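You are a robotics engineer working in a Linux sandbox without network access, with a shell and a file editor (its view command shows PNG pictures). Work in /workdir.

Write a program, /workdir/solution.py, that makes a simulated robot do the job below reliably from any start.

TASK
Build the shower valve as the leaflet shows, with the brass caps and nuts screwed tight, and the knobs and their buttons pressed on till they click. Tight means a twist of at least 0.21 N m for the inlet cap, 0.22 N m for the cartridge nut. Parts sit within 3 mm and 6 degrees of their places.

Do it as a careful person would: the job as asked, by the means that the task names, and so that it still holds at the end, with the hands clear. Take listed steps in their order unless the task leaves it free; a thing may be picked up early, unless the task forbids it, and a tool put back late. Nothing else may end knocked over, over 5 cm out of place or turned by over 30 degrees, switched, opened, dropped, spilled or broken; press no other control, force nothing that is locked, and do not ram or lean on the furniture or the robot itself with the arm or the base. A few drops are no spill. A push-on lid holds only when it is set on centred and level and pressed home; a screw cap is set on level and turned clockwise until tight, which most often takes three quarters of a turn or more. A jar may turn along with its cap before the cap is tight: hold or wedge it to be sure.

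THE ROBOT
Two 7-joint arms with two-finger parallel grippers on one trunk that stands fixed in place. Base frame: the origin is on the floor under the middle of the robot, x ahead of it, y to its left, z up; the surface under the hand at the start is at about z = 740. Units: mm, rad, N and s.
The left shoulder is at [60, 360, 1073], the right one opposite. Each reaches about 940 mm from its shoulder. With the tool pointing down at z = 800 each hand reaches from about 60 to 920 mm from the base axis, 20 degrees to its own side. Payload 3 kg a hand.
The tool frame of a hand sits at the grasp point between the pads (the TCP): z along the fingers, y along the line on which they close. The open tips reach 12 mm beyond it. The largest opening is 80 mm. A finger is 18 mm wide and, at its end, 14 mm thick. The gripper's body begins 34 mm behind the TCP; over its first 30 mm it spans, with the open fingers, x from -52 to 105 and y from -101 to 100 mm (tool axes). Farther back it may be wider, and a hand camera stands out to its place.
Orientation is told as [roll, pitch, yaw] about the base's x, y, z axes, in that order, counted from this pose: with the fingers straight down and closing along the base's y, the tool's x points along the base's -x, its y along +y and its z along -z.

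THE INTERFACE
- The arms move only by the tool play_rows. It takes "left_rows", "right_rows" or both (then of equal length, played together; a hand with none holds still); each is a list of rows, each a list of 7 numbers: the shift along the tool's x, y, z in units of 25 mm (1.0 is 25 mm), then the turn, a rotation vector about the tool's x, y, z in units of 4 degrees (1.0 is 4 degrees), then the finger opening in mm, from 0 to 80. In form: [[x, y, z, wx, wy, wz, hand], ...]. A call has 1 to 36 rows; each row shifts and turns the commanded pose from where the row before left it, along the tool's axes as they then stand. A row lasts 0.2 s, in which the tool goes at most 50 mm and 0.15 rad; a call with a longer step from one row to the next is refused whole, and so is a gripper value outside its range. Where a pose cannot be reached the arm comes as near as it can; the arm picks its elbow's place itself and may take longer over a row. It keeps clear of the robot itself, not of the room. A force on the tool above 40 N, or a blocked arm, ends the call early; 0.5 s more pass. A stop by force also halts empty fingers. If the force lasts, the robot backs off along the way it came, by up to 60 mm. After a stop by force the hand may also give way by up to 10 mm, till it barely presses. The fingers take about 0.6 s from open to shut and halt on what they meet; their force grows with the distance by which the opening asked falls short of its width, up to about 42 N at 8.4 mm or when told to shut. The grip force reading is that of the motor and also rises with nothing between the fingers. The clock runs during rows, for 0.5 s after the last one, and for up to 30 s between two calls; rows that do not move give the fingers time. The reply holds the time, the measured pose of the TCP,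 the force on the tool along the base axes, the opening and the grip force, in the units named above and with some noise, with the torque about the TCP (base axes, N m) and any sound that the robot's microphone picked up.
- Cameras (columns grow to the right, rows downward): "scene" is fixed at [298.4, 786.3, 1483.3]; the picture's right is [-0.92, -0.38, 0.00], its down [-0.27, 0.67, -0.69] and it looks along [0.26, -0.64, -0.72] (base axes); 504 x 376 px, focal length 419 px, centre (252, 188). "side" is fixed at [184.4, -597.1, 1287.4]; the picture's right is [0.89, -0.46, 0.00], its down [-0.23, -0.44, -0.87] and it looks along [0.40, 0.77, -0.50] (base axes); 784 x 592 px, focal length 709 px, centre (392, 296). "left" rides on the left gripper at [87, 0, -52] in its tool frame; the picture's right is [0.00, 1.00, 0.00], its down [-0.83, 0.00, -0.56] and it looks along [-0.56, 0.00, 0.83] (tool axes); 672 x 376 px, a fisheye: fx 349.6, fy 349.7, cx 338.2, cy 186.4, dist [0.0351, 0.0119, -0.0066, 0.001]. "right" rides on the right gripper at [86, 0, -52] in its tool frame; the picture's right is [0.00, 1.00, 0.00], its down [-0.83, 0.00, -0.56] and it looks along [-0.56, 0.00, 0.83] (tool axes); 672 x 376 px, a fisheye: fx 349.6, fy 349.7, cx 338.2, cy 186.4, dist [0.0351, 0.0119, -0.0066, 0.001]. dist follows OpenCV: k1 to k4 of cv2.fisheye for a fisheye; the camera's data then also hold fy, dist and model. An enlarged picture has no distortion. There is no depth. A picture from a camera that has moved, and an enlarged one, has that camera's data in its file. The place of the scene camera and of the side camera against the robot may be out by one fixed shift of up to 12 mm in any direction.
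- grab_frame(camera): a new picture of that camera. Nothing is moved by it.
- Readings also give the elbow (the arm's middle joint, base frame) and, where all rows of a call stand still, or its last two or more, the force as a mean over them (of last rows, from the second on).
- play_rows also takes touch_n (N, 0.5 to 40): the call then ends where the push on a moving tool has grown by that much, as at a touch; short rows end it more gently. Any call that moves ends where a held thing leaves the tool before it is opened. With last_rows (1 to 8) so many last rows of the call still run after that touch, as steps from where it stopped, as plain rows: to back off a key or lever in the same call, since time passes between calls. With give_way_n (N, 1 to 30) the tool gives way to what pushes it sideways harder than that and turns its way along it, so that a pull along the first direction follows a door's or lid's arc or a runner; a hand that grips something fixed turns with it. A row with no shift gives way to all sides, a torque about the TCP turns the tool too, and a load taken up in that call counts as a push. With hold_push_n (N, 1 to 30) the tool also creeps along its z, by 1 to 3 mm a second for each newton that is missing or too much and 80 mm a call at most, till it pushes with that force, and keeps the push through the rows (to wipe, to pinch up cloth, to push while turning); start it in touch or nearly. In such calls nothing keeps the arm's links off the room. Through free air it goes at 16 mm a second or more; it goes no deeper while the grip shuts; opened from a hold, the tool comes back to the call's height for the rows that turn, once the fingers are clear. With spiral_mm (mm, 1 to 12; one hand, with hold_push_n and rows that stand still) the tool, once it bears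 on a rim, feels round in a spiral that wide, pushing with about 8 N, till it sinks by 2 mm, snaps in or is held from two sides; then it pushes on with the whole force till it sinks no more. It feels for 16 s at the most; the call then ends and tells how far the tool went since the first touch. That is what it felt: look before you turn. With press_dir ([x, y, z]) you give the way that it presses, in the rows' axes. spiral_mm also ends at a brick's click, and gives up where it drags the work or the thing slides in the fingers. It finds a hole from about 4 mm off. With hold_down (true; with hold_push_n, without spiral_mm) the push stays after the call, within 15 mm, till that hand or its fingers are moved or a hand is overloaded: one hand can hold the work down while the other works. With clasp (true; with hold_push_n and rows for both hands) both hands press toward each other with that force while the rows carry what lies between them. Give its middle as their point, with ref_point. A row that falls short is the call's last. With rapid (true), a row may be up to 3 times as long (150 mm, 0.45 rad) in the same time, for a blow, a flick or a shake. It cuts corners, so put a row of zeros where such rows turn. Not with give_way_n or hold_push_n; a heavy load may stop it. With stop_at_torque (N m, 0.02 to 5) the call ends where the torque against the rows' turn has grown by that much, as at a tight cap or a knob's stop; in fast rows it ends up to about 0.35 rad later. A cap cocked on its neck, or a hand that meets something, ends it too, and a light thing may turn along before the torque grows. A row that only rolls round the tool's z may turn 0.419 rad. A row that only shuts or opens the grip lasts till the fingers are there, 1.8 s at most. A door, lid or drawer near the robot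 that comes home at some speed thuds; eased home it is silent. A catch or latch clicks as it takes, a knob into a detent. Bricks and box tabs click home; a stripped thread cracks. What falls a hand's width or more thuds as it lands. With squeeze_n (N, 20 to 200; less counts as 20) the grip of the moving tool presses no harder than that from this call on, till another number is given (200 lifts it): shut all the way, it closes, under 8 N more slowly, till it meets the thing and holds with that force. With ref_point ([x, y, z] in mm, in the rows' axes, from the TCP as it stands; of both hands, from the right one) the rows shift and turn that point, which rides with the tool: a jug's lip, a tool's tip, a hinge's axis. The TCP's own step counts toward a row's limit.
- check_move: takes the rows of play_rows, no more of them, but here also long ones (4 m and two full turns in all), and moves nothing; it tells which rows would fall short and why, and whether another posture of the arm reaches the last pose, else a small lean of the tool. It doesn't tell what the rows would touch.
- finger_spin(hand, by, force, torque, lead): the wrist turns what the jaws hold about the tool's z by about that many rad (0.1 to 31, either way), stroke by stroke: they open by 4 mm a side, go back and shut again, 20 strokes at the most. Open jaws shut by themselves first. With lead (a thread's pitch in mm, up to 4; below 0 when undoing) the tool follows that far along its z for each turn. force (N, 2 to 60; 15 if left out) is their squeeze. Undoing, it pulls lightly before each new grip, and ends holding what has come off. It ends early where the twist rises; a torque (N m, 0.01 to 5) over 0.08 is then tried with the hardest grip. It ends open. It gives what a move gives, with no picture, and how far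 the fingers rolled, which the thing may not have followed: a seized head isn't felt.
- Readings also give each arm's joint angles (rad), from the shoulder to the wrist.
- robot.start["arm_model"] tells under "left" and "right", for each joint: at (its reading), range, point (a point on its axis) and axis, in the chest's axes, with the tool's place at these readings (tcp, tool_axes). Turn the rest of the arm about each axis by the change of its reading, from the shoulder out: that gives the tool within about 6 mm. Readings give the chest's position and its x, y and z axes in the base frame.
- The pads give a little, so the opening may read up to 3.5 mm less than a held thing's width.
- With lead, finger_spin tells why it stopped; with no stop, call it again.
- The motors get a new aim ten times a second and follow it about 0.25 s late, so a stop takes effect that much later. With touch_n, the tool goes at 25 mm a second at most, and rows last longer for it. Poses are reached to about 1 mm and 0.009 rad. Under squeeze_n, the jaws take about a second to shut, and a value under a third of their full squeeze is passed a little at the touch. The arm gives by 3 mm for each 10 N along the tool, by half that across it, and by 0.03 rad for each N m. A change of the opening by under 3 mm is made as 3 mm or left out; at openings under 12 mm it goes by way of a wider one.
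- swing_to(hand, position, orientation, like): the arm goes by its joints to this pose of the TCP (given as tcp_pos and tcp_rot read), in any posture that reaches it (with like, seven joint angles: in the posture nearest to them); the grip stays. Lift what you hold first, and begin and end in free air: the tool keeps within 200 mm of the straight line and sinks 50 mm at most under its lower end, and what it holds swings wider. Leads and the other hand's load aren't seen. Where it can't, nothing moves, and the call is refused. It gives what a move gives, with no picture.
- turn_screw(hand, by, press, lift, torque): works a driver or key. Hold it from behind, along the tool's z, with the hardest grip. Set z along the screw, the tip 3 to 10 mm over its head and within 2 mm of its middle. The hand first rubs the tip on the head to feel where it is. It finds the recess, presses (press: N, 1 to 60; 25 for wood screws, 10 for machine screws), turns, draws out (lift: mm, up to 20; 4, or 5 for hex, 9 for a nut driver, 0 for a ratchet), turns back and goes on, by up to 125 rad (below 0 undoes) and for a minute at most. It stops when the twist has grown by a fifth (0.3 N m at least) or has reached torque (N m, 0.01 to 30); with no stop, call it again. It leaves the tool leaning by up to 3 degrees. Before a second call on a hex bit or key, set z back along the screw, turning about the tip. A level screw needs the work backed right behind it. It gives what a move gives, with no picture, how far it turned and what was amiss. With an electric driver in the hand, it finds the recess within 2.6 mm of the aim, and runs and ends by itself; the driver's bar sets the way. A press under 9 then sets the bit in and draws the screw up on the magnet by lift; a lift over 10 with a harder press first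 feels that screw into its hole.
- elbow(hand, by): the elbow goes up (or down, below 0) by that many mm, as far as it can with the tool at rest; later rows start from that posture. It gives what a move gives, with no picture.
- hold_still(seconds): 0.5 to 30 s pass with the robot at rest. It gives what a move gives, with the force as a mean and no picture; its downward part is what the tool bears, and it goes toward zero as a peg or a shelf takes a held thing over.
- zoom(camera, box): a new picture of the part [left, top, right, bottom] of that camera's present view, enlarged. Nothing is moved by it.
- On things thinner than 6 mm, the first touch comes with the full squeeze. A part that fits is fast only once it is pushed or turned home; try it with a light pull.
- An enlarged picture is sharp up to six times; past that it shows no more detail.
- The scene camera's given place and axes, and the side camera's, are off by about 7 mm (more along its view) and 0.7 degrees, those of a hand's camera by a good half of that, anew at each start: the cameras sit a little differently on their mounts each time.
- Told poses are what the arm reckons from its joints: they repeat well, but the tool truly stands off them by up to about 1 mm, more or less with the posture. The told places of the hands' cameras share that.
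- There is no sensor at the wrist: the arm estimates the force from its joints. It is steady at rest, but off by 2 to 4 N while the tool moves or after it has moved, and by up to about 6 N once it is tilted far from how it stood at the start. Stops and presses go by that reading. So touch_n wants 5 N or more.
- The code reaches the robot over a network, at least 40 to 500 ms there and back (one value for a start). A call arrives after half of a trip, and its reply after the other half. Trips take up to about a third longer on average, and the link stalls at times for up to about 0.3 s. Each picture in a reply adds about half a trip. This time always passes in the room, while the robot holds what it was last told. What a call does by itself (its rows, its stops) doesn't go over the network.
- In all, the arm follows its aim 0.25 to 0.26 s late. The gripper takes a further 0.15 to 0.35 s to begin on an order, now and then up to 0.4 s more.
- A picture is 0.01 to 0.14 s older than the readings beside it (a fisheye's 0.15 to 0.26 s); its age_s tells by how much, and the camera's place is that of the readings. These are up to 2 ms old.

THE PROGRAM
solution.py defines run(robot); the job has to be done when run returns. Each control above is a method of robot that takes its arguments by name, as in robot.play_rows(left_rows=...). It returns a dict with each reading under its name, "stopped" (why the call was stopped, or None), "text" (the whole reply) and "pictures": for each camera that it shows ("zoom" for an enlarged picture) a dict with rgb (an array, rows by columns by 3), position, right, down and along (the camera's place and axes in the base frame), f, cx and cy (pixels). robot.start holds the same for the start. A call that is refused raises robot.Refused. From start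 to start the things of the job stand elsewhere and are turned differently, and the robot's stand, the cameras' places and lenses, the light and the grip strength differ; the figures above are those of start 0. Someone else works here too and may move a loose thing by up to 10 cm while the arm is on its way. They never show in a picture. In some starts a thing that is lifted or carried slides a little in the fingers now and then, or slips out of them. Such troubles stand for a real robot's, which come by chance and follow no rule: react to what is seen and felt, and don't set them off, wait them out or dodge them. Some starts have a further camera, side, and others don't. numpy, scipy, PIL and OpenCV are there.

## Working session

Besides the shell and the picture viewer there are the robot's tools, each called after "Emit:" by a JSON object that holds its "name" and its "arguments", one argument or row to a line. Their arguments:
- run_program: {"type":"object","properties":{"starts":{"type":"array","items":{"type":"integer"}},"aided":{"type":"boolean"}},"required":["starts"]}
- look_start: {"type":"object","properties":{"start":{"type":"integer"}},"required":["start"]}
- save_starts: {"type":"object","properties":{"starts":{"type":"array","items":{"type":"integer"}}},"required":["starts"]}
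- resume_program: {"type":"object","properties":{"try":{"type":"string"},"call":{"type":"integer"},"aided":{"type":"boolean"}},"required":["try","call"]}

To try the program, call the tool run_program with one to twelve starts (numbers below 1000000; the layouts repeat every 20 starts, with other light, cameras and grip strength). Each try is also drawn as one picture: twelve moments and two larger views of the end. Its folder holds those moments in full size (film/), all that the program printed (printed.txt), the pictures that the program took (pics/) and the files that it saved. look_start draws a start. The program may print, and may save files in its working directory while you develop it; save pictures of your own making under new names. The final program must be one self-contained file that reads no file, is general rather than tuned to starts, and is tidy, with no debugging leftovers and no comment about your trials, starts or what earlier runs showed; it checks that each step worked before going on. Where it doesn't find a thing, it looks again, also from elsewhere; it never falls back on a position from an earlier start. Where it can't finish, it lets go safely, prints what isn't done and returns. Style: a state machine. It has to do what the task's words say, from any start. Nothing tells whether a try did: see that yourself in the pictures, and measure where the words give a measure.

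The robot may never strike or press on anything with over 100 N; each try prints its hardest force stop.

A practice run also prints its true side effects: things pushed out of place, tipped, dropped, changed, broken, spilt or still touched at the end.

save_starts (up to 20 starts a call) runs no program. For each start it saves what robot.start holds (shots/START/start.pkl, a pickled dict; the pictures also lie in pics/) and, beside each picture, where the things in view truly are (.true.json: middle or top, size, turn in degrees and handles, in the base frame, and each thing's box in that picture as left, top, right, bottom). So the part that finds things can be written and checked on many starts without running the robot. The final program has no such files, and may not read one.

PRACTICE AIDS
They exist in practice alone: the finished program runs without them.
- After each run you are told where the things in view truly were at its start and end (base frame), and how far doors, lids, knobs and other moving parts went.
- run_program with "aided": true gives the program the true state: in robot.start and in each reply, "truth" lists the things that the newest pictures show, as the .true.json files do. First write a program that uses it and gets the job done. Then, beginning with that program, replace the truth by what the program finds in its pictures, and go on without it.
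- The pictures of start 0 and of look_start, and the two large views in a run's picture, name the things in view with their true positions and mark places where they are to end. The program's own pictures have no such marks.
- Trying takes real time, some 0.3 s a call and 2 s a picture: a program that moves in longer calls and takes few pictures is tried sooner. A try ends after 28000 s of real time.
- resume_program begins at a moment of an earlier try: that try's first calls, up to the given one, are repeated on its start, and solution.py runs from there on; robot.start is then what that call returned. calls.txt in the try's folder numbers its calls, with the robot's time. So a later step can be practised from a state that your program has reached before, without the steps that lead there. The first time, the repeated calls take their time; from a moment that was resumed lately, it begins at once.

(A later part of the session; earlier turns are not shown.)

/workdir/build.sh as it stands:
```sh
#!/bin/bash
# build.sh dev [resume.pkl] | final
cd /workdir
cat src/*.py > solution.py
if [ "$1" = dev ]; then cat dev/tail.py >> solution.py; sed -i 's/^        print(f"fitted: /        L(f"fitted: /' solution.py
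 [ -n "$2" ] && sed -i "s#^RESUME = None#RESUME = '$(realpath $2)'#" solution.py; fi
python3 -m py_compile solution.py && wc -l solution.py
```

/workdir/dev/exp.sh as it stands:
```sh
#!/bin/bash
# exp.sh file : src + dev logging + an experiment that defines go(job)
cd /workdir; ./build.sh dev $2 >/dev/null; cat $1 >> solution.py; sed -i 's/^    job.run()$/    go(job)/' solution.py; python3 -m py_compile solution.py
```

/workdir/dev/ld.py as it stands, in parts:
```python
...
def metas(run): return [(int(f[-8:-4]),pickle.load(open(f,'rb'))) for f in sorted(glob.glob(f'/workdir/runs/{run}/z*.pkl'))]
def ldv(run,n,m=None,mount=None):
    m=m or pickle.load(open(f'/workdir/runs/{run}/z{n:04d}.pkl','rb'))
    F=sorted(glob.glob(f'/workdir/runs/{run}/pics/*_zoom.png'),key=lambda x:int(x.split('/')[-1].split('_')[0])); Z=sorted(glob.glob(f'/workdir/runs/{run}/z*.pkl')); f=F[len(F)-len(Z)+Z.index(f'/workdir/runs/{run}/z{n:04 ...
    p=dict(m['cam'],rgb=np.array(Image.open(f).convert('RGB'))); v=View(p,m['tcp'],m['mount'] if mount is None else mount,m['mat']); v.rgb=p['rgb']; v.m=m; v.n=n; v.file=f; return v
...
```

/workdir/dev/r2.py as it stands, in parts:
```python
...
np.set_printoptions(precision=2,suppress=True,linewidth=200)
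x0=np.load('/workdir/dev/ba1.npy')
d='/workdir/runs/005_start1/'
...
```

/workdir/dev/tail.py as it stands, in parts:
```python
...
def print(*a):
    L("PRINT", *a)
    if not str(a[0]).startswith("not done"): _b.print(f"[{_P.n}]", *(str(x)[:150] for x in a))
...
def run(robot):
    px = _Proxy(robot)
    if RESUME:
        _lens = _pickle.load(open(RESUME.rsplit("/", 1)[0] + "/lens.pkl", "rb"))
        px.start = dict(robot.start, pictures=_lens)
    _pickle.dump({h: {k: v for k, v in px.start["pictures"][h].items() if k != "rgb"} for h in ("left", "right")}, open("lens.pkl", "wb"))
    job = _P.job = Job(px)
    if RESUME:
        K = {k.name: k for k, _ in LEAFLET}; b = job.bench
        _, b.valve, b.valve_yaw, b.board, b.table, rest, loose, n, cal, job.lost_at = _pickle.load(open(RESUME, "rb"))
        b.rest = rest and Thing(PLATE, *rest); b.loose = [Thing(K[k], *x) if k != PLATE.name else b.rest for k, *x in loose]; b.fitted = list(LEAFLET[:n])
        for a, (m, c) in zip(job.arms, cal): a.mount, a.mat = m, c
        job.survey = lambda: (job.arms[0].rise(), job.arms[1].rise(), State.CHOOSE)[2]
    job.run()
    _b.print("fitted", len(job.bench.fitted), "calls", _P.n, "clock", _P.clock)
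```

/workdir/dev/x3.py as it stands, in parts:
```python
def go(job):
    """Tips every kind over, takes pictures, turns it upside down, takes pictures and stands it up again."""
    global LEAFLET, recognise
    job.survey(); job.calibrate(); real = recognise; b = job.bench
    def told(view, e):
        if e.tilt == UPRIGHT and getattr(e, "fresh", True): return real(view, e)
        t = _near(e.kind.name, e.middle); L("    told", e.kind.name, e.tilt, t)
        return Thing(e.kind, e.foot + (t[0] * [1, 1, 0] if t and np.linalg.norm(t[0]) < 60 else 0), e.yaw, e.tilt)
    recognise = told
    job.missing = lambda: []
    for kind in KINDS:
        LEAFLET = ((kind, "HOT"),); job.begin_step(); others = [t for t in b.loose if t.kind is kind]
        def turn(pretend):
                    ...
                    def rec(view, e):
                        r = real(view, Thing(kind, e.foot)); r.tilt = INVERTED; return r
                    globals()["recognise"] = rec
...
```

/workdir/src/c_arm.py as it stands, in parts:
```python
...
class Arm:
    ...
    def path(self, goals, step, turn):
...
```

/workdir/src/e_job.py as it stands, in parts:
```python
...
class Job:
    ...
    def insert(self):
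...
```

```bash
cd /workdir && ls runs | tail -8 && grep -n -A14 "^CHOOSE" runs/033_start22/log.txt | cut -c1-260 | head -60; cat dev/ld.py dev/sum.sh dev/lg.sh
```

```text
030_start4
030_start6
030_start7
030_start8
031_start1
032_start1
033_start22
033_start27
96:CHOOSE 0 call 128
97-     check valve left [412.93 -89.6  740.  ] yaw -1.83 pitch 0.00 gap 19 cpu 0.5
98-PICK 0 call 129
99-  130 t=162.8 play_ l n=28 {} p=[402.2, -129.0, 903.3] r=[-0.004, -0.002, -1.831] F=[0.9, -1.1, -0.2] Tz=0.04 w=29.3 g=0.0 q=[0.6, 0.4, 0.4, 2.0, -0.2, 0.8, -0.7]  
100-  131 t=164.2 swing l n=0 {'position': [402.1952159996564, -129.6751994669184, 902.8691890109181], 'orientation': [0.0, 0.0, -1.8325957145940457]} p=[402.2, -129.7, 902.6] r=[0.002, -0.002, -1.831] F=[1.3, -0.3, -1.0] Tz=0.04 w=29.3 g=0.0 q=[0.9, 0.4, 0.0,
101-  132 zoom [282, 0, 394, 112] tcp=[ 402.2 -129.7  902.6] cmd-meas=[-0.    0.02  0.27]
102-    match [1.05 0.82 0.  ] 0.8888888888888888
103-    recognise check valve (array([413.98, -88.78, 740.  ]), 0.0, 0.0) truth-found (array([ 0.02, -0.22, -0.5 ]), 0, 93.0, [740.0, 761.0])
104-PRINT check valve the check valve has to be taken in another way
105-  133 t=166.1 play_ l n=1 {} p=[402.1, -129.7, 902.8] r=[0.003, -0.002, -1.831] F=[1.3, -0.3, -0.9] Tz=0.02 w=80.0 g=0.0 q=[0.9, 0.4, 0.0, 2.0, -0.0, 0.7, -0.9]  
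106-  134 t=166.9 play_ l n=1 {} p=[401.7, -129.5, 914.4] r=[0.003, -0.002, -1.831] F=[0.7, -0.2, -1.2] Tz=0.08 w=80.0 g=0.1 q=[0.9, 0.3, 0.0, 2.0, -0.0, 0.8, -0.9]  
107:CHOOSE 0 call 134
108-     gauze strainer left [ 464.3 -172.1  740. ] yaw -1.83 pitch 0.00 gap 23 cpu 0.5
109-PICK 0 call 135
110-  136 t=170.1 play_ l n=7 {} p=[453.7, -212.2, 896.3] r=[0.002, 0.0, -1.831] F=[1.2, 0.0, -0.3] Tz=0.0 w=36.0 g=0.1 q=[0.9, 0.6, 0.0, 1.6, -0.0, 0.9, -0.8]  
111-  137 zoom [282, 0, 394, 112] tcp=[ 453.7 -212.2  896.3] cmd-meas=[-0.14  0.02  0.07]
112-    match [ 1.48 -0.38  0.  ] 0.90625
113-    recognise gauze strainer (array([ 465.78, -172.48,  740.  ]), 0.0, 0.0) truth-found (array([-0.78,  0.48, -0.5 ]), 0, 116.0, [740.0, 755.0])
114-PRINT gauze strainer the gauze strainer has to be taken in another way
115-  138 t=171.8 play_ l n=1 {} p=[453.7, -212.2, 896.4] r=[0.002, -0.002, -1.831] F=[1.2, 0.0, -0.3] Tz=-0.01 w=79.8 g=0.0 q=[0.9, 0.6, 0.0, 1.6, -0.0, 0.9, -0.8]  
116-  139 t=172.6 play_ l n=1 {} p=[453.2, -211.8, 914.5] r=[0.002, 0.0, -1.831] F=[0.8, 0.3, -1.2] Tz=-0.05 w=79.8 g=0.0 q=[0.9, 0.6, 0.0, 1.6, -0.0, 0.9, -0.8]  
117:CHOOSE 0 call 139
118-  141 t=177.7 play_ l n=21 {} p=[369.7, 529.8, 1049.8] r=[-0.002, -0.003, -0.002] F=[0.5, -0.8, 0.1] Tz=0.07 w=79.8 g=0.1 q=[0.1, -0.7, -0.5, 2.7, -0.4, 1.1, -0.2]  
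119-  142 t=179.4 swing l n=0 {'position': [370.0, 530.0, 1050.0], 'orientation': [0.0, 0.0, 0.0]} p=[370.1, 530.3, 1050.0] r=[-0.002, -0.003, -0.003] F=[1.2, -0.3, 0.8] Tz=-0.04 w=79.8 g=0.0 q=[-0.5, -0.6, -0.0, 2.7, -0.0, 1.0, -0.5]  
120-     inlet cap right [ 519.36 -317.52  740.  ] yaw 2.62 pitch -0.58 gap 7 cpu 0.3
121-PICK 0 call 142
122-  143 t=185.8 play_ r n=26 {} p=[483.8, -296.3, 910.3] r=[0.0, -0.004, 2.621] F=[1.5, -0.2, 1.1] Tz=-0.22 w=44.9 g=0.1 q=[0.4, -0.1, -0.2, 2.6, -0.0, 0.6, -2.5]  
123-  144 zoom [283, 0, 396, 113] tcp=[ 483.8 -296.3  910.3] cmd-meas=[-0.37 -0.48 -0.43]
124-    match [ 0.92 -0.1   0.  ] 1.0
125-    recognise inlet cap (array([ 520.28, -317.62,  740.  ]), 0.0, 0.0) truth-found (array([-0.28, -0.38, -0.5 ]), 0, -80.0, [740.0, 767.0])
126-PRINT inlet cap the inlet cap has to be taken in another way
127-  145 t=187.1 play_ r n=1 {} p=[483.8, -296.4, 910.3] r=[0.0, -0.004, 2.62] F=[1.5, -0.2, 1.2] Tz=-0.21 w=80.0 g=0.1 q=[0.4, -0.1, -0.2, 2.6, -0.0, 0.6, -2.5]  
128-  146 t=187.9 play_ r n=1 {} p=[483.5, -296.3, 915.5] r=[0.0, -0.002, 2.621] F=[1.6, -0.2, 0.5] Tz=-0.2 w=80.0 g=0.0 q=[0.4, -0.1, -0.2, 2.6, -0.0, 0.6, -2.5]  
129:CHOOSE 0 call 146
130-     thermostat cartridge right [ 441.5 -380.2  740. ] yaw 1.57 pitch -0.58 gap 26 cpu 0.3
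131-PICK 0 call 147
132-  148 t=192.2 play_ r n=13 {} p=[441.7, -338.4, 910.2] r=[0.003, 0.0, 1.573] F=[0.2, 0.3, -0.8] Tz=-0.03 w=32.2 g=0.1 q=[0.2, -0.2, -0.2, 2.8, -0.1, 0.6, -1.5]  
133-  149 zoom [282, 0, 394, 112] tcp=[ 441.7 -338.4  910.2] cmd-meas=[-0.2  -0.31 -0.53]
134-    match [0.29 0.03 0.  ] 0.8472222222222222
135-    recognise thermostat cartridge (array([ 441.79, -380.17,  740.  ]), 0.0, 0.0) truth-found (array([0.21, 0.17, 0.  ]), 0, 144.0, [740.0, 804.0])
136-PRINT thermostat cartridge the thermostat cartridge has to be taken in another way
137-  150 t=193.8 play_ r n=1 {} p=[441.7, -338.4, 910.3] r=[0.003, 0.0, 1.573] F=[0.4, 0.4, -0.8] Tz=-0.03 w=79.8 g=0.1 q=[0.2, -0.2, -0.2, 2.8, -0.1, 0.6, -1.5]  
138-  151 t=194.5 play_ r n=1 {} p=[441.7, -338.6, 915.8] r=[0.002, 0.0, 1.573] F=[0.4, -0.6, -1.5] Tz=-0.07 w=79.8 g=0.0 q=[0.2, -0.2, -0.2, 2.8, -0.1, 0.6, -1.5]  
139:CHOOSE 0 call 151
140-     cartridge nut right [ 460.3 -232.3  740. ] yaw 2.36 pitch 0.00 gap 19 cpu 0.5
141-PICK 0 call 152
142-  153 t=198.5 play_ r n=11 {} p=[431.0, -202.8, 900.2] r=[0.002, -0.001, 2.36] F=[1.3, 1.2, -0.9] Tz=-0.13 w=51.9 g=0.1 q=[0.5, -0.1, -0.1, 2.7, -0.0, 0.5, -1.9]  
143-  154 zoom [275, 0, 402, 127] tcp=[ 431.  -202.8  900.2] cmd-meas=[-0.04 -0.16 -0.33]
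144-    match [1.13 0.41 0.  ] 1.0
145-    recognise cartridge nut (array([ 461.43, -231.89,  740.  ]), 0.0, 0.0) truth-found (array([-0.43, -0.11, -0.5 ]), 0, 145.0, [740.0, 757.0])
146-PRINT cartridge nut the cartridge nut has to be taken in another way
147-  155 t=200.1 play_ r n=1 {} p=[431.0, -202.8, 900.2] r=[0.002, -0.001, 2.36] F=[1.3, 1.2, -0.8] Tz=-0.13 w=79.8 g=0.1 q=[0.5, -0.1, -0.1, 2.7, -0.0, 0.5, -1.9]  
148-  156 t=200.8 play_ r n=1 {} p=[431.1, -202.8, 915.5] r=[0.002, 0.0, 2.36] F=[0.1, -0.2, -1.7] Tz=-0.3 w=79.8 g=0.0 q=[0.5, -0.1, -0.1, 2.7, -0.0, 0.6, -1.9]  
149:CHOOSE 0 call 156
150-     chrome sleeve right [ 662.73 -201.93  740.  ] yaw 1.57 pitch -0.58 gap 14 cpu 0.4
151-PICK 0 call 157
152-  158 t=204.3 play_ r n=11 {} p=[662.8, -160.1, 921.7] r=[0.002, 0.002, 1.574] F=[0.7, -0.3, -0.3] Tz=-0.19 w=62.9 g=0.1 q=[0.4, 0.4, -0.1, 1.9, 0.1, 0.8, -1.3]  
153-  159 zoom [263, 0, 413, 150] tcp=[ 662.8 -160.1  921.7] cmd-meas=[-0.07 -0.34 -0.23]
154-    match [ 0.32 -0.    0.  ] 0.9722222222222222
155-    recognise chrome sleeve (array([ 663.05, -201.94,  740.  ]), 0.0, 0.0) truth-found (array([-0.05, -0.06,  0.  ]), 0, -119.0, [740.0, 780.0])
import sys,pickle,glob,time,json
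sys.path.insert(0,'/workdir')
exec(''.join(open(f).read() for f in sorted(glob.glob('/workdir/src/*.py'))))
from PIL import Image
np.set_printoptions(precision=2,suppress=True,linewidth=200)
def metas(run): return [(int(f[-8:-4]),pickle.load(open(f,'rb'))) for f in sorted(glob.glob(f'/workdir/runs/{run}/z*.pkl'))]
def ldv(run,n,m=None,mount=None):
    m=m or pickle.load(open(f'/workdir/runs/{run}/z{n:04d}.pkl','rb'))
    F=sorted(glob.glob(f'/workdir/runs/{run}/pics/*_zoom.png'),key=lambda x:int(x.split('/')[-1].split('_')[0])); Z=sorted(glob.glob(f'/workdir/runs/{run}/z*.pkl')); f=F[len(F)-len(Z)+Z.index(f'/workdir/runs/{run}/z{n:04d}.pkl')]
    p=dict(m['cam'],rgb=np.array(Image.open(f).convert('RGB'))); v=View(p,m['tcp'],m['mount'] if mount is None else mount,m['mat']); v.rgb=p['rgb']; v.m=m; v.n=n; v.file=f; return v
def draw(v,P,col=(255,0,255),im=None):
    im=v.rgb.copy() if im is None else im
    for u in v.project(P):
        if np.all(np.abs(u)<1e4): cv2.circle(im,(int(round(u[0]*16)),int(round(u[1]*16))),20,col,-1,cv2.LINE_AA,4)
    return im
#!/bin/bash
grep -v "zoom\|^  [0-9]* t=\|^CHOOSE\|^PICK\|^ALIGN\|^INSERT\|^CHECK\|^PRESS\|^SCREW" /workdir/runs/$1/log.txt | sed 's/array(//g; s/  */ /g; s/\([0-9]\.[0-9][0-9]\)[0-9]*/\1/g' | cut -c1-${2:-170}
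#!/bin/bash
# lg.sh RUN from to [width]
awk -v a=$2 -v b=$3 '/^  [0-9]+ /{n=$1} n>=a&&n<=b' /workdir/runs/$1/log.txt | grep -v "^  [0-9]* zoom" | sed "s/array(//g; s/  */ /g; s/play_ //; s/{'position[^}]*}//; s/ {} / /; s/\([0-9]\.[0-9][0-9][0-9]\)[0-9]*/\1/g; s/'//g; s/ t=[0-9.]*//; s/, /,/g" | cut -c1-${4:-210}
```

```bash
cd /workdir && sed -i 's/r.tilt = INVERTED; return r/r.tilt = INVERTED; r.yaw = e.yaw; return r/; s/    job.survey(); job.calibrate(); real/    job.survey(); RESUME or job.calibrate(); real/' dev/x3.py && ls runs/033_start22/s0*.pkl | head -2 && dev/exp.sh dev/x3.py runs/033_start22/s0128.pkl && tail -3 runs/033_start22/calls.txt && sed -n 126,130p runs/033_start22/calls.txt | cut -c1-150
```

```text
runs/033_start22/s0128.pkl
runs/033_start22/s0134.pkl
185 243.9 s zoom
186 245.2 s play_rows
187 245.9 s play_rows
126 136.6 s check_move
127 139.6 s play_rows
128 139.6 s zoom
129 155.8 s check_move
130 162.8 s play_rows
```

Emit:
{"name": "resume_program", "arguments": {
  "try": "033_start22",
  "call": 128,
  "aided": true
}}

```text
start 22: the program crashed; ended at 140 s after 0 calls; force stops 0; side effects: none; picture: runs/034_start22/film.png
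truly, at the start (base frame, mm): check valve middle [463.0, -67.0, 750.0], turned 128.0 degrees; gauze strainer middle [585.0, 338.0, 747.0], turned -5.0 degrees; check valve middle [414.0, -89.0, 750.0], turned 93.0 degrees; gauze strainer middle [465.0, -172.0, 747.0], turned 116.0 degrees; thermostat cartridge middle [442.0, -380.0, 772.0], turned 144.0 degrees; chrome sleeve middle [487.0, 147.0, 760.0], turned 0.0 degrees; flow cartridge middle [708.0, -93.0, 772.0], turned -31.0 degrees; chrome sleeve middle [663.0, -202.0, 760.0], turned -119.0 degrees; trim plate middle [715.0, 200.0, 754.0], turned -90.0 degrees; stop ring middle [677.0, -376.0, 745.0], turned 50.0 degrees; inlet cap middle [419.0, 102.0, 753.0], turned -153.0 degrees; inlet cap middle [520.0, -318.0, 753.0], turned -80.0 degrees; cartridge nut middle [566.0, 243.0, 748.0], turned 141.0 degrees; black knob middle [735.0, 21.0, 753.0], turned -2.0 degrees; red knob button middle [542.0, -241.0, 748.0], turned 75.0 degrees; cartridge nut middle [461.0, -232.0, 748.0], turned 145.0 degrees
truly, at the end (base frame, mm): check valve middle [463.0, -67.0, 750.0], turned 128.0 degrees; gauze strainer middle [585.0, 338.0, 747.0], turned -5.0 degrees; check valve middle [414.0, -89.0, 750.0], turned 93.0 degrees; gauze strainer middle [465.0, -172.0, 747.0], turned 116.0 degrees; thermostat cartridge middle [442.0, -380.0, 772.0], turned 144.0 degrees; chrome sleeve middle [487.0, 147.0, 760.0], turned 0.0 degrees; flow cartridge middle [708.0, -93.0, 772.0], turned -31.0 degrees; chrome sleeve middle [663.0, -202.0, 760.0], turned -119.0 degrees; trim plate middle [715.0, 200.0, 754.0], turned -90.0 degrees; stop ring middle [677.0, -376.0, 745.0], turned 50.0 degrees; inlet cap middle [419.0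, 102.0, 753.0], turned -153.0 degrees; inlet cap middle [520.0, -318.0, 753.0], turned -80.0 degrees; cartridge nut middle [566.0, 243.0, 748.0], turned 141.0 degrees; black knob middle [735.0, 21.0, 753.0], turned -2.0 degrees; red knob button middle [542.0, -241.0, 748.0], turned 75.0 degrees; cartridge nut middle [461.0, -232.0, 748.0], turned 145.0 degrees
Traceback (most recent call last):
  File "solution.py", line 1473, in run
    b.rest = rest and Thing(PLATE, *rest); b.loose = [Thing(K[k], *x) if k != PLATE.name else b.rest for k, *x in loose]; b.fitted = list(LEAFLET[:n])
                                                            ~^^^
KeyError: 'other'
```

```bash
cd /workdir && sed -i 's/K = {k.name: k for k, _ in LEAFLET}; b = job.bench/K = {k.name: k for k, _ in LEAFLET}; K["other"] = CHECK_VALVE; b = job.bench/' dev/tail.py && dev/exp.sh dev/x3.py runs/033_start22/s0128.pkl
```

```text
(no output)
```

Emit:
{"name": "resume_program", "arguments": {
  "try": "033_start22",
  "call": 128,
  "aided": true
}}

```text
start 22: the program ran to its end; ended at 981 s after 513 calls; force stops 1, the hardest at 40 N; side effects: none; picture: runs/035_start22/film.png
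truly, at the start (base frame, mm): check valve middle [463.0, -67.0, 750.0], turned 128.0 degrees; gauze strainer middle [585.0, 338.0, 747.0], turned -5.0 degrees; check valve middle [414.0, -89.0, 750.0], turned 93.0 degrees; gauze strainer middle [465.0, -172.0, 747.0], turned 116.0 degrees; thermostat cartridge middle [442.0, -380.0, 772.0], turned 144.0 degrees; chrome sleeve middle [487.0, 147.0, 760.0], turned 0.0 degrees; flow cartridge middle [708.0, -93.0, 772.0], turned -31.0 degrees; chrome sleeve middle [663.0, -202.0, 760.0], turned -119.0 degrees; trim plate middle [715.0, 200.0, 754.0], turned -90.0 degrees; stop ring middle [677.0, -376.0, 745.0], turned 50.0 degrees; inlet cap middle [419.0, 102.0, 753.0], turned -153.0 degrees; inlet cap middle [520.0, -318.0, 753.0], turned -80.0 degrees; cartridge nut middle [566.0, 243.0, 748.0], turned 141.0 degrees; black knob middle [735.0, 21.0, 753.0], turned -2.0 degrees; red knob button middle [542.0, -241.0, 748.0], turned 75.0 degrees; cartridge nut middle [461.0, -232.0, 748.0], turned 145.0 degrees
truly, at the end (base frame, mm): check valve middle [463.0, -67.0, 750.0], turned 128.0 degrees; gauze strainer middle [585.0, 338.0, 747.0], turned -5.0 degrees; check valve middle [414.0, -20.0, 750.0], turned 97.0 degrees; gauze strainer middle [444.0, -299.0, 747.0], turned 126.0 degrees; thermostat cartridge middle [442.0, -380.0, 772.0], turned 145.0 degrees; chrome sleeve middle [487.0, 147.0, 760.0], turned 0.0 degrees; flow cartridge middle [708.0, -93.0, 772.0], turned -31.0 degrees; chrome sleeve middle [639.0, -272.0, 760.0], turned -18.0 degrees; trim plate middle [715.0, 200.0, 754.0], turned -90.0 degrees; stop ring middle [807.0, -384.0, 745.0], turned -86.0 degrees; inlet cap middle [419.0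, 102.0, 753.0], turned -153.0 degrees; inlet cap middle [581.0, -355.0, 753.0], turned -114.0 degrees; cartridge nut middle [566.0, 243.0, 748.0], turned 141.0 degrees; black knob middle [460.0, 252.0, 753.0], turned 117.0 degrees; red knob button middle [441.0, -301.0, 763.0], turned 80.0 degrees; cartridge nut middle [414.0, -300.0, 748.0], turned 139.0 degrees
[31] check valve no hand can get at the check valve
[60] gauze strainer no hand can get at the gauze strainer
[165] thermostat cartridge the fingers did not find the thermostat cartridge
[196] cartridge nut the hand met something on its way to the cartridge nut
[345] stop ring no hand can get at the stop ring
[412] black knob the fingers did not find the black knob
[423] red knob button the right arm was stopped: stopped in row 11 (right hand): the force on the tool passed its limit at 40 N (the readings are from after the stop); the 
[510] chrome knob the hand met something on its way to the chrome knob
fitted 0 calls 513 clock 981.1
```

```bash
cd /workdir && dev/sum.sh 035_start22 200 | grep -v "^ match" | head -150
```

```text
 check valve left [412.93 -89.6 740. ] yaw -1.57 pitch 0.00 gap 17 cpu 0.6
 recognise check valve ([414.38, -89.09, 740. ]), 6.28, 0.0) truth-found ([-0.38, 0.09, -0.5 ]), 0, 93.0, [740.0, 761.0])
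 held check valve -0.00 truth-exp ([-0.2 , 0.11, 0.5 ]), 0, 93.0, [740.0, 761.0])
SET_ASIDE 0 call 12
 check valve left [414. -20. 740.] yaw -0.04 pitch 0.00 gap 30 cpu 0.3
 recognise check valve ([414.15, -19.68, 740. ]), np.float64(12.53), 0.0) truth-found ([-0.15, 0.68, -0.5 ]), 0, 91.0, [740.0, 761.0])
 held check valve 0.15 truth-exp ([-0.13, 0.72, 0.5 ]), 0, 91.0, [740.0, 761.0])
SET_ASIDE 0 call 25
PRINT check valve no hand can get at the check valve
 gauze strainer left [ 464.3 -172.1 740. ] yaw -1.83 pitch 0.00 gap 23 cpu 0.6
 recognise gauze strainer ([ 464.65, -172.88, 740. ]), 0.0, 0.0) truth-found ([ 0.35, 0.88, -0.5 ]), 0, 116.0, [740.0, 755.0])
SET_ASIDE 0 call 40
 47 check_move short right hand would fall short: row 5, 6, 7, 8 (row 5: the arm would meet the other arm; short by 55.0 mm and 0.41 rad; no clear posture reaches the las
 48 check_move short right hand would fall short: row 4, 5, 6, 7 (row 4: the arm would meet the other arm; short by 54.0 mm and 0.20 rad; no clear posture reaches the las
 gauze strainer left [ 442. -300. 740.] yaw -1.57 pitch 0.00 gap 20 cpu 0.4
 recognise gauze strainer ([ 441.97, -300.05, 740. ]), 0.0, 0.0) truth-found ([ 0.03, 1.05, -0.5 ]), 0, 117.0, [740.0, 755.0])
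SET_ASIDE 0 call 54
PRINT gauze strainer no hand can get at the gauze strainer
 inlet cap right [ 519.36 -317.52 740. ] yaw 2.62 pitch -0.58 gap 7 cpu 0.4
 recognise inlet cap ([ 520.08, -317.79, 740. ]), 0.0, 0.0) truth-found ([-0.08, -0.21, -0.5 ]), 0, -80.0, [740.0, 767.0])
SET_ASIDE 0 call 70
 shot inlet cap 1.57 8.33 ([0. , 2. , 0.6]), 90, -152.0, [734.0, 777.0])
 shot inlet cap 1.57 8.33 ([0. , 2. , 0.6]), 90, -152.0, [734.0, 777.0])
 inlet cap right [ 582. -356. 740.] yaw 2.05 pitch -0.58 gap 9 cpu 0.1
 told inlet cap 1.57 ([0. , 2. , 0.6]), 90, -152.0, [734.0, 777.0])
SET_ASIDE 0 call 97
 shot inlet cap 3.14 8.33 ([-2. , 3. , 0.5]), 180, 164.0, [740.0, 767.0])
 shot inlet cap 3.14 8.33 ([-2. , 3. , 0.5]), 180, 164.0, [740.0, 767.0])
 inlet cap right [ 582. -356. 740.] yaw 2.31 pitch -0.58 gap 7 cpu 0.4
 told inlet cap 3.14 ([-2. , 3. , 0.5]), 180, 164.0, [740.0, 767.0])
SET_ASIDE 0 call 124
 inlet cap right [ 582. -356. 740.] yaw 2.05 pitch -0.58 gap 9 cpu 0.1
 told inlet cap 1.57 ([3. , 7. , 0.6]), 90, -152.0, [734.0, 777.0])
SET_ASIDE 0 call 137
 shot inlet cap 0.0 5.18 ([-1. , 1. , -0.5]), 0, -114.0, [740.0, 767.0])
 shot inlet cap 0.0 5.18 ([-1. , 1. , -0.5]), 0, -114.0, [740.0, 767.0])
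 thermostat cartridge right [ 441.5 -380.2 740. ] yaw 1.57 pitch 0.90 gap 23 cpu 0.3
 recognise thermostat cartridge ([ 441.77, -380.41, 740. ]), 0.0, 0.0) truth-found ([0.23, 0.41, 0. ]), 0, 144.0, [740.0, 804.0])
PRINT thermostat cartridge the fingers did not find the thermostat cartridge
 cartridge nut right [ 460.3 -232.3 740. ] yaw 3.40 pitch 0.00 gap 35 cpu 0.5
 recognise cartridge nut ([ 460.99, -232.04, 740. ]), 0.0, 0.0) truth-found ([ 0.01, 0.04, -0.5 ]), 0, 145.0, [740.0, 757.0])
SET_ASIDE 0 call 173
 cartridge nut right [ 414. -300. 740.] yaw 3.20 pitch 0.00 gap 48 cpu 0.3
 recognise cartridge nut ([ 412.41, -299.1 , 740. ]), 0.0, 0.0) truth-found ([-0.41, 0.1 , -0.5 ]), 0, 148.0, [740.0, 757.0])
SET_ASIDE 0 call 185
 cartridge nut right [ 414. -300. 740.] yaw 3.30 pitch 0.00 gap 48 cpu 0.0
 recognise cartridge nut ([ 414.03, -299.78, 740. ]), 0.0, 0.0) truth-found ([-0.03, -0.22, -0.5 ]), 0, 139.0, [740.0, 757.0])
PRINT cartridge nut the hand met something on its way to the cartridge nut
 chrome sleeve right [ 662.73 -201.93 740. ] yaw 1.57 pitch -0.58 gap 14 cpu 0.4
 recognise chrome sleeve ([ 662.83, -202.19, 740. ]), 0.0, 0.0) truth-found ([0.17, 0.19, 0. ]), 0, -119.0, [740.0, 780.0])
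SET_ASIDE 0 call 205
 shot chrome sleeve 1.57 8.05 ([-14., -1., 0.]), 90, -168.0, [732.0, 799.0])
 shot chrome sleeve 1.57 8.05 ([-14., -1., 0.]), 90, -168.0, [732.0, 799.0])
 chrome sleeve right [ 638. -272. 740.] yaw 1.77 pitch -0.58 gap 9 cpu 0.1
 told chrome sleeve 1.57 ([-14., -1., 0.]), 90, -168.0, [732.0, 799.0])
SET_ASIDE 0 call 233
 shot chrome sleeve 3.14 8.05 ([0., 2., 0.]), 180, 164.0, [740.0, 780.0])
 shot chrome sleeve 3.14 8.05 ([0., 2., 0.]), 180, 164.0, [740.0, 780.0])
 chrome sleeve right [ 638. -272. 740.] yaw 2.56 pitch -0.58 gap 14 cpu 0.3
 told chrome sleeve 3.14 ([0., 2., 0.]), 180, 164.0, [740.0, 780.0])
SET_ASIDE 0 call 261
 chrome sleeve right [ 638. -272. 740.] yaw 2.19 pitch -0.58 gap 9 cpu 0.1
 told chrome sleeve 1.57 ([-22., -9., 0.]), 90, 36.0, [730.0, 800.0])
SET_ASIDE 0 call 274
 shot chrome sleeve 0.0 5.33 ([1., 0., 0.]), 0, -18.0, [740.0, 780.0])
 shot chrome sleeve 0.0 5.33 ([1., 0., 0.]), 0, -18.0, [740.0, 780.0])
 stop ring right [ 677.04 -375.68 740. ] yaw 1.57 pitch 0.00 gap 21 cpu 0.3
 recognise stop ring ([ 676.84, -376.23, 740. ]), 0.0, 0.0) truth-found ([0.16, 0.23, 0.25]), 0, 50.0, [740.0, 749.0])
SET_ASIDE 0 call 301
 stop ring right [ 666. -440. 740.] yaw 1.49 pitch 0.00 gap 30 cpu 0.3
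 recognise stop ring ([ 666.42, -439.76, 740. ]), 0.0, 0.0) truth-found ([-0.42, -0.24, 0.25]), 0, 46.0, [740.0, 749.0])
SET_ASIDE 0 call 313
 stop ring right [ 666. -440. 740.] yaw 3.06 pitch 0.00 gap 39 cpu 0.0
 recognise stop ring ([ 666.45, -440. , 740. ]), 0.0, 0.0) truth-found ([-0.45, -0. , 0.25]), 0, 46.0, [740.0, 749.0])
SET_ASIDE 0 call 325
 shot stop ring 3.14 19.60 ([1. , 0. , 0.25]), 0, -86.0, [740.0, 749.0])
 shot stop ring 3.14 19.60 ([1. , 0. , 0.25]), 0, -86.0, [740.0, 749.0])
PRINT stop ring no hand can get at the stop ring
 black knob left [734.87 21.27 740. ] yaw -2.09 pitch -0.58 gap 7 cpu 0.3
 recognise black knob ([735.12, 21.16, 740. ]), 0.0, 0.0) truth-found ([-0.12, -0.16, 0. ]), 0, -2.0, [740.0, 766.0])
SET_ASIDE 0 call 356
 shot black knob 1.57 4.91 ([ 5., -2., 0.]), 90, 12.0, [736.0, 786.0])
 shot black knob 1.57 4.91 ([ 5., -2., 0.]), 90, 12.0, [736.0, 786.0])
 black knob left [498. 288. 740.] yaw -1.37 pitch -0.58 gap 15 cpu 0.0
 told black knob 1.57 ([ 5., -2., 0.]), 90, 12.0, [736.0, 786.0])
SET_ASIDE 0 call 383
 shot black knob 3.14 6.99 ([1., 0., 0.]), 180, 115.0, [740.0, 766.0])
 shot black knob 3.14 6.99 ([1., 0., 0.]), 180, 115.0, [740.0, 766.0])
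 black knob left [498. 288. 740.] yaw -1.64 pitch -0.58 gap 7 cpu 0.3
 told black knob 3.14 ([1., 0., 0.]), 180, 115.0, [740.0, 766.0])
PRINT black knob the fingers did not find the black knob
 red knob button right [ 540.93 -241.47 740. ] yaw 2.09 pitch 0.00 gap 18 cpu 0.3
 recognise red knob button ([ 541.6 , -241.27, 740. ]), 0.0, 0.0) truth-found ([0.4 , 0.27, 0.5 ]), 0, 75.0, [740.0, 755.0])
SET_ASIDE 0 call 421
PRINT red knob button the right arm was stopped: stopped in row 11 (right hand): the force on the tool passed its limit at 40 N (the readings are from after the stop); the commanded pose is now the me
 chrome knob right [ 767. -110.9 740. ] yaw 2.09 pitch 0.00 gap 8 cpu 0.2
 recognise chrome knob ([ 767.22, -110.67, 740. ]), 0.0, 0.0) truth-found None
SET_ASIDE 0 call 432
 chrome knob right [ 778. -188. 740.] yaw 1.12 pitch -0.58 gap 7 cpu 0.2
 recognise chrome knob ([ 778.58, -187.86, 740. ]), 0.0, 0.0) truth-found None
SET_ASIDE 0 call 444
 shot chrome knob 1.57 8.07 None
 shot chrome knob 1.57 8.07 None
 chrome knob right [ 750. -244. 740.] yaw 1.79 pitch -0.58 gap 8 cpu 0.0
 told chrome knob 1.57 None
SET_ASIDE 0 call 472
 shot chrome knob 3.14 8.07 None
 shot chrome knob 3.14 8.07 None
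 chrome knob right [ 750. -244. 740.] yaw 0.74 pitch -0.58 gap 7 cpu 0.2
 told chrome knob 3.14 None
SET_ASIDE 0 call 499
 chrome knob right [ 750. -244. 740.] yaw 1.79 pitch -0.58 gap 8 cpu 0.0
 told chrome knob 1.57 None
PRINT chrome knob the hand met something on its way to the chrome knob
```

View /workdir/runs/035_start22/film.png

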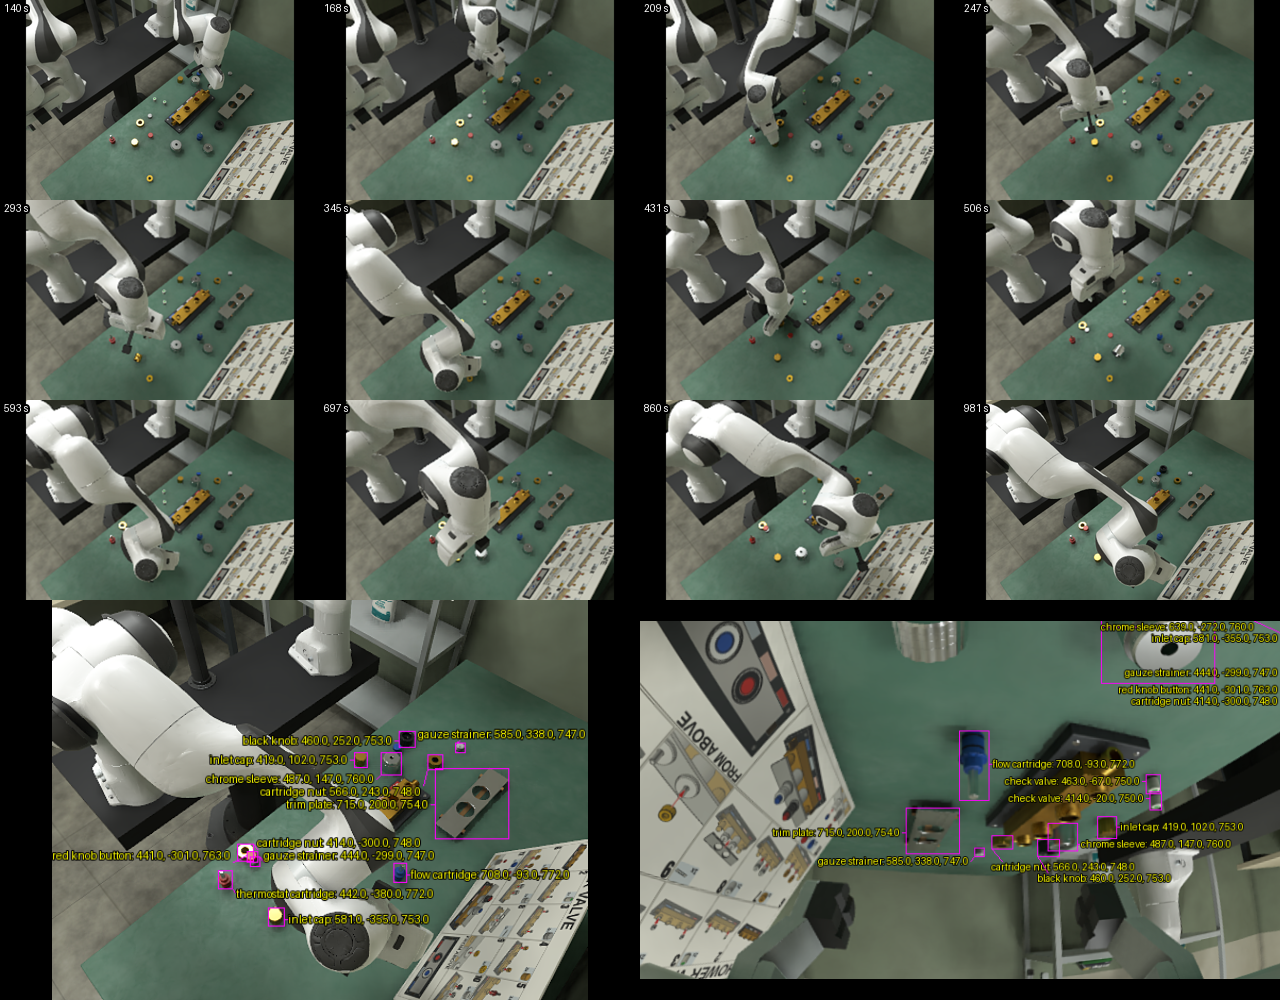

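```bash
cd /workdir && cat > dev/sh1.py <<'E'
import sys; sys.path.insert(0,'/workdir/dev')
from ld import *
run=sys.argv[1]; ims=[]
for n,m in metas(run):
    if m['state']=='shoot':
        v=ldv(run,n,m)
        if v.rgb.shape[0]==v.rgb.shape[1] and (len(sys.argv)<3 or m['thing'][0].split()[-1] in sys.argv[2:]):
            im=cv2.resize(v.rgb,(300,300),interpolation=cv2.INTER_AREA); cv2.putText(im,f"{n} {m['thing'][0][:10]} {m['thing'][3]:.1f}",(3,14),0,0.5,(255,255,0),1); ims.append(im)
while len(ims)%6: ims.append(ims[0]*0)
Image.fromarray(np.vstack([np.hstack(ims[i:i+6]) for i in range(0,len(ims),6)])).save('/tmp/sh.png'); print(len(ims))
E
python3 dev/sh1.py 035_start22
```

```text
60
```

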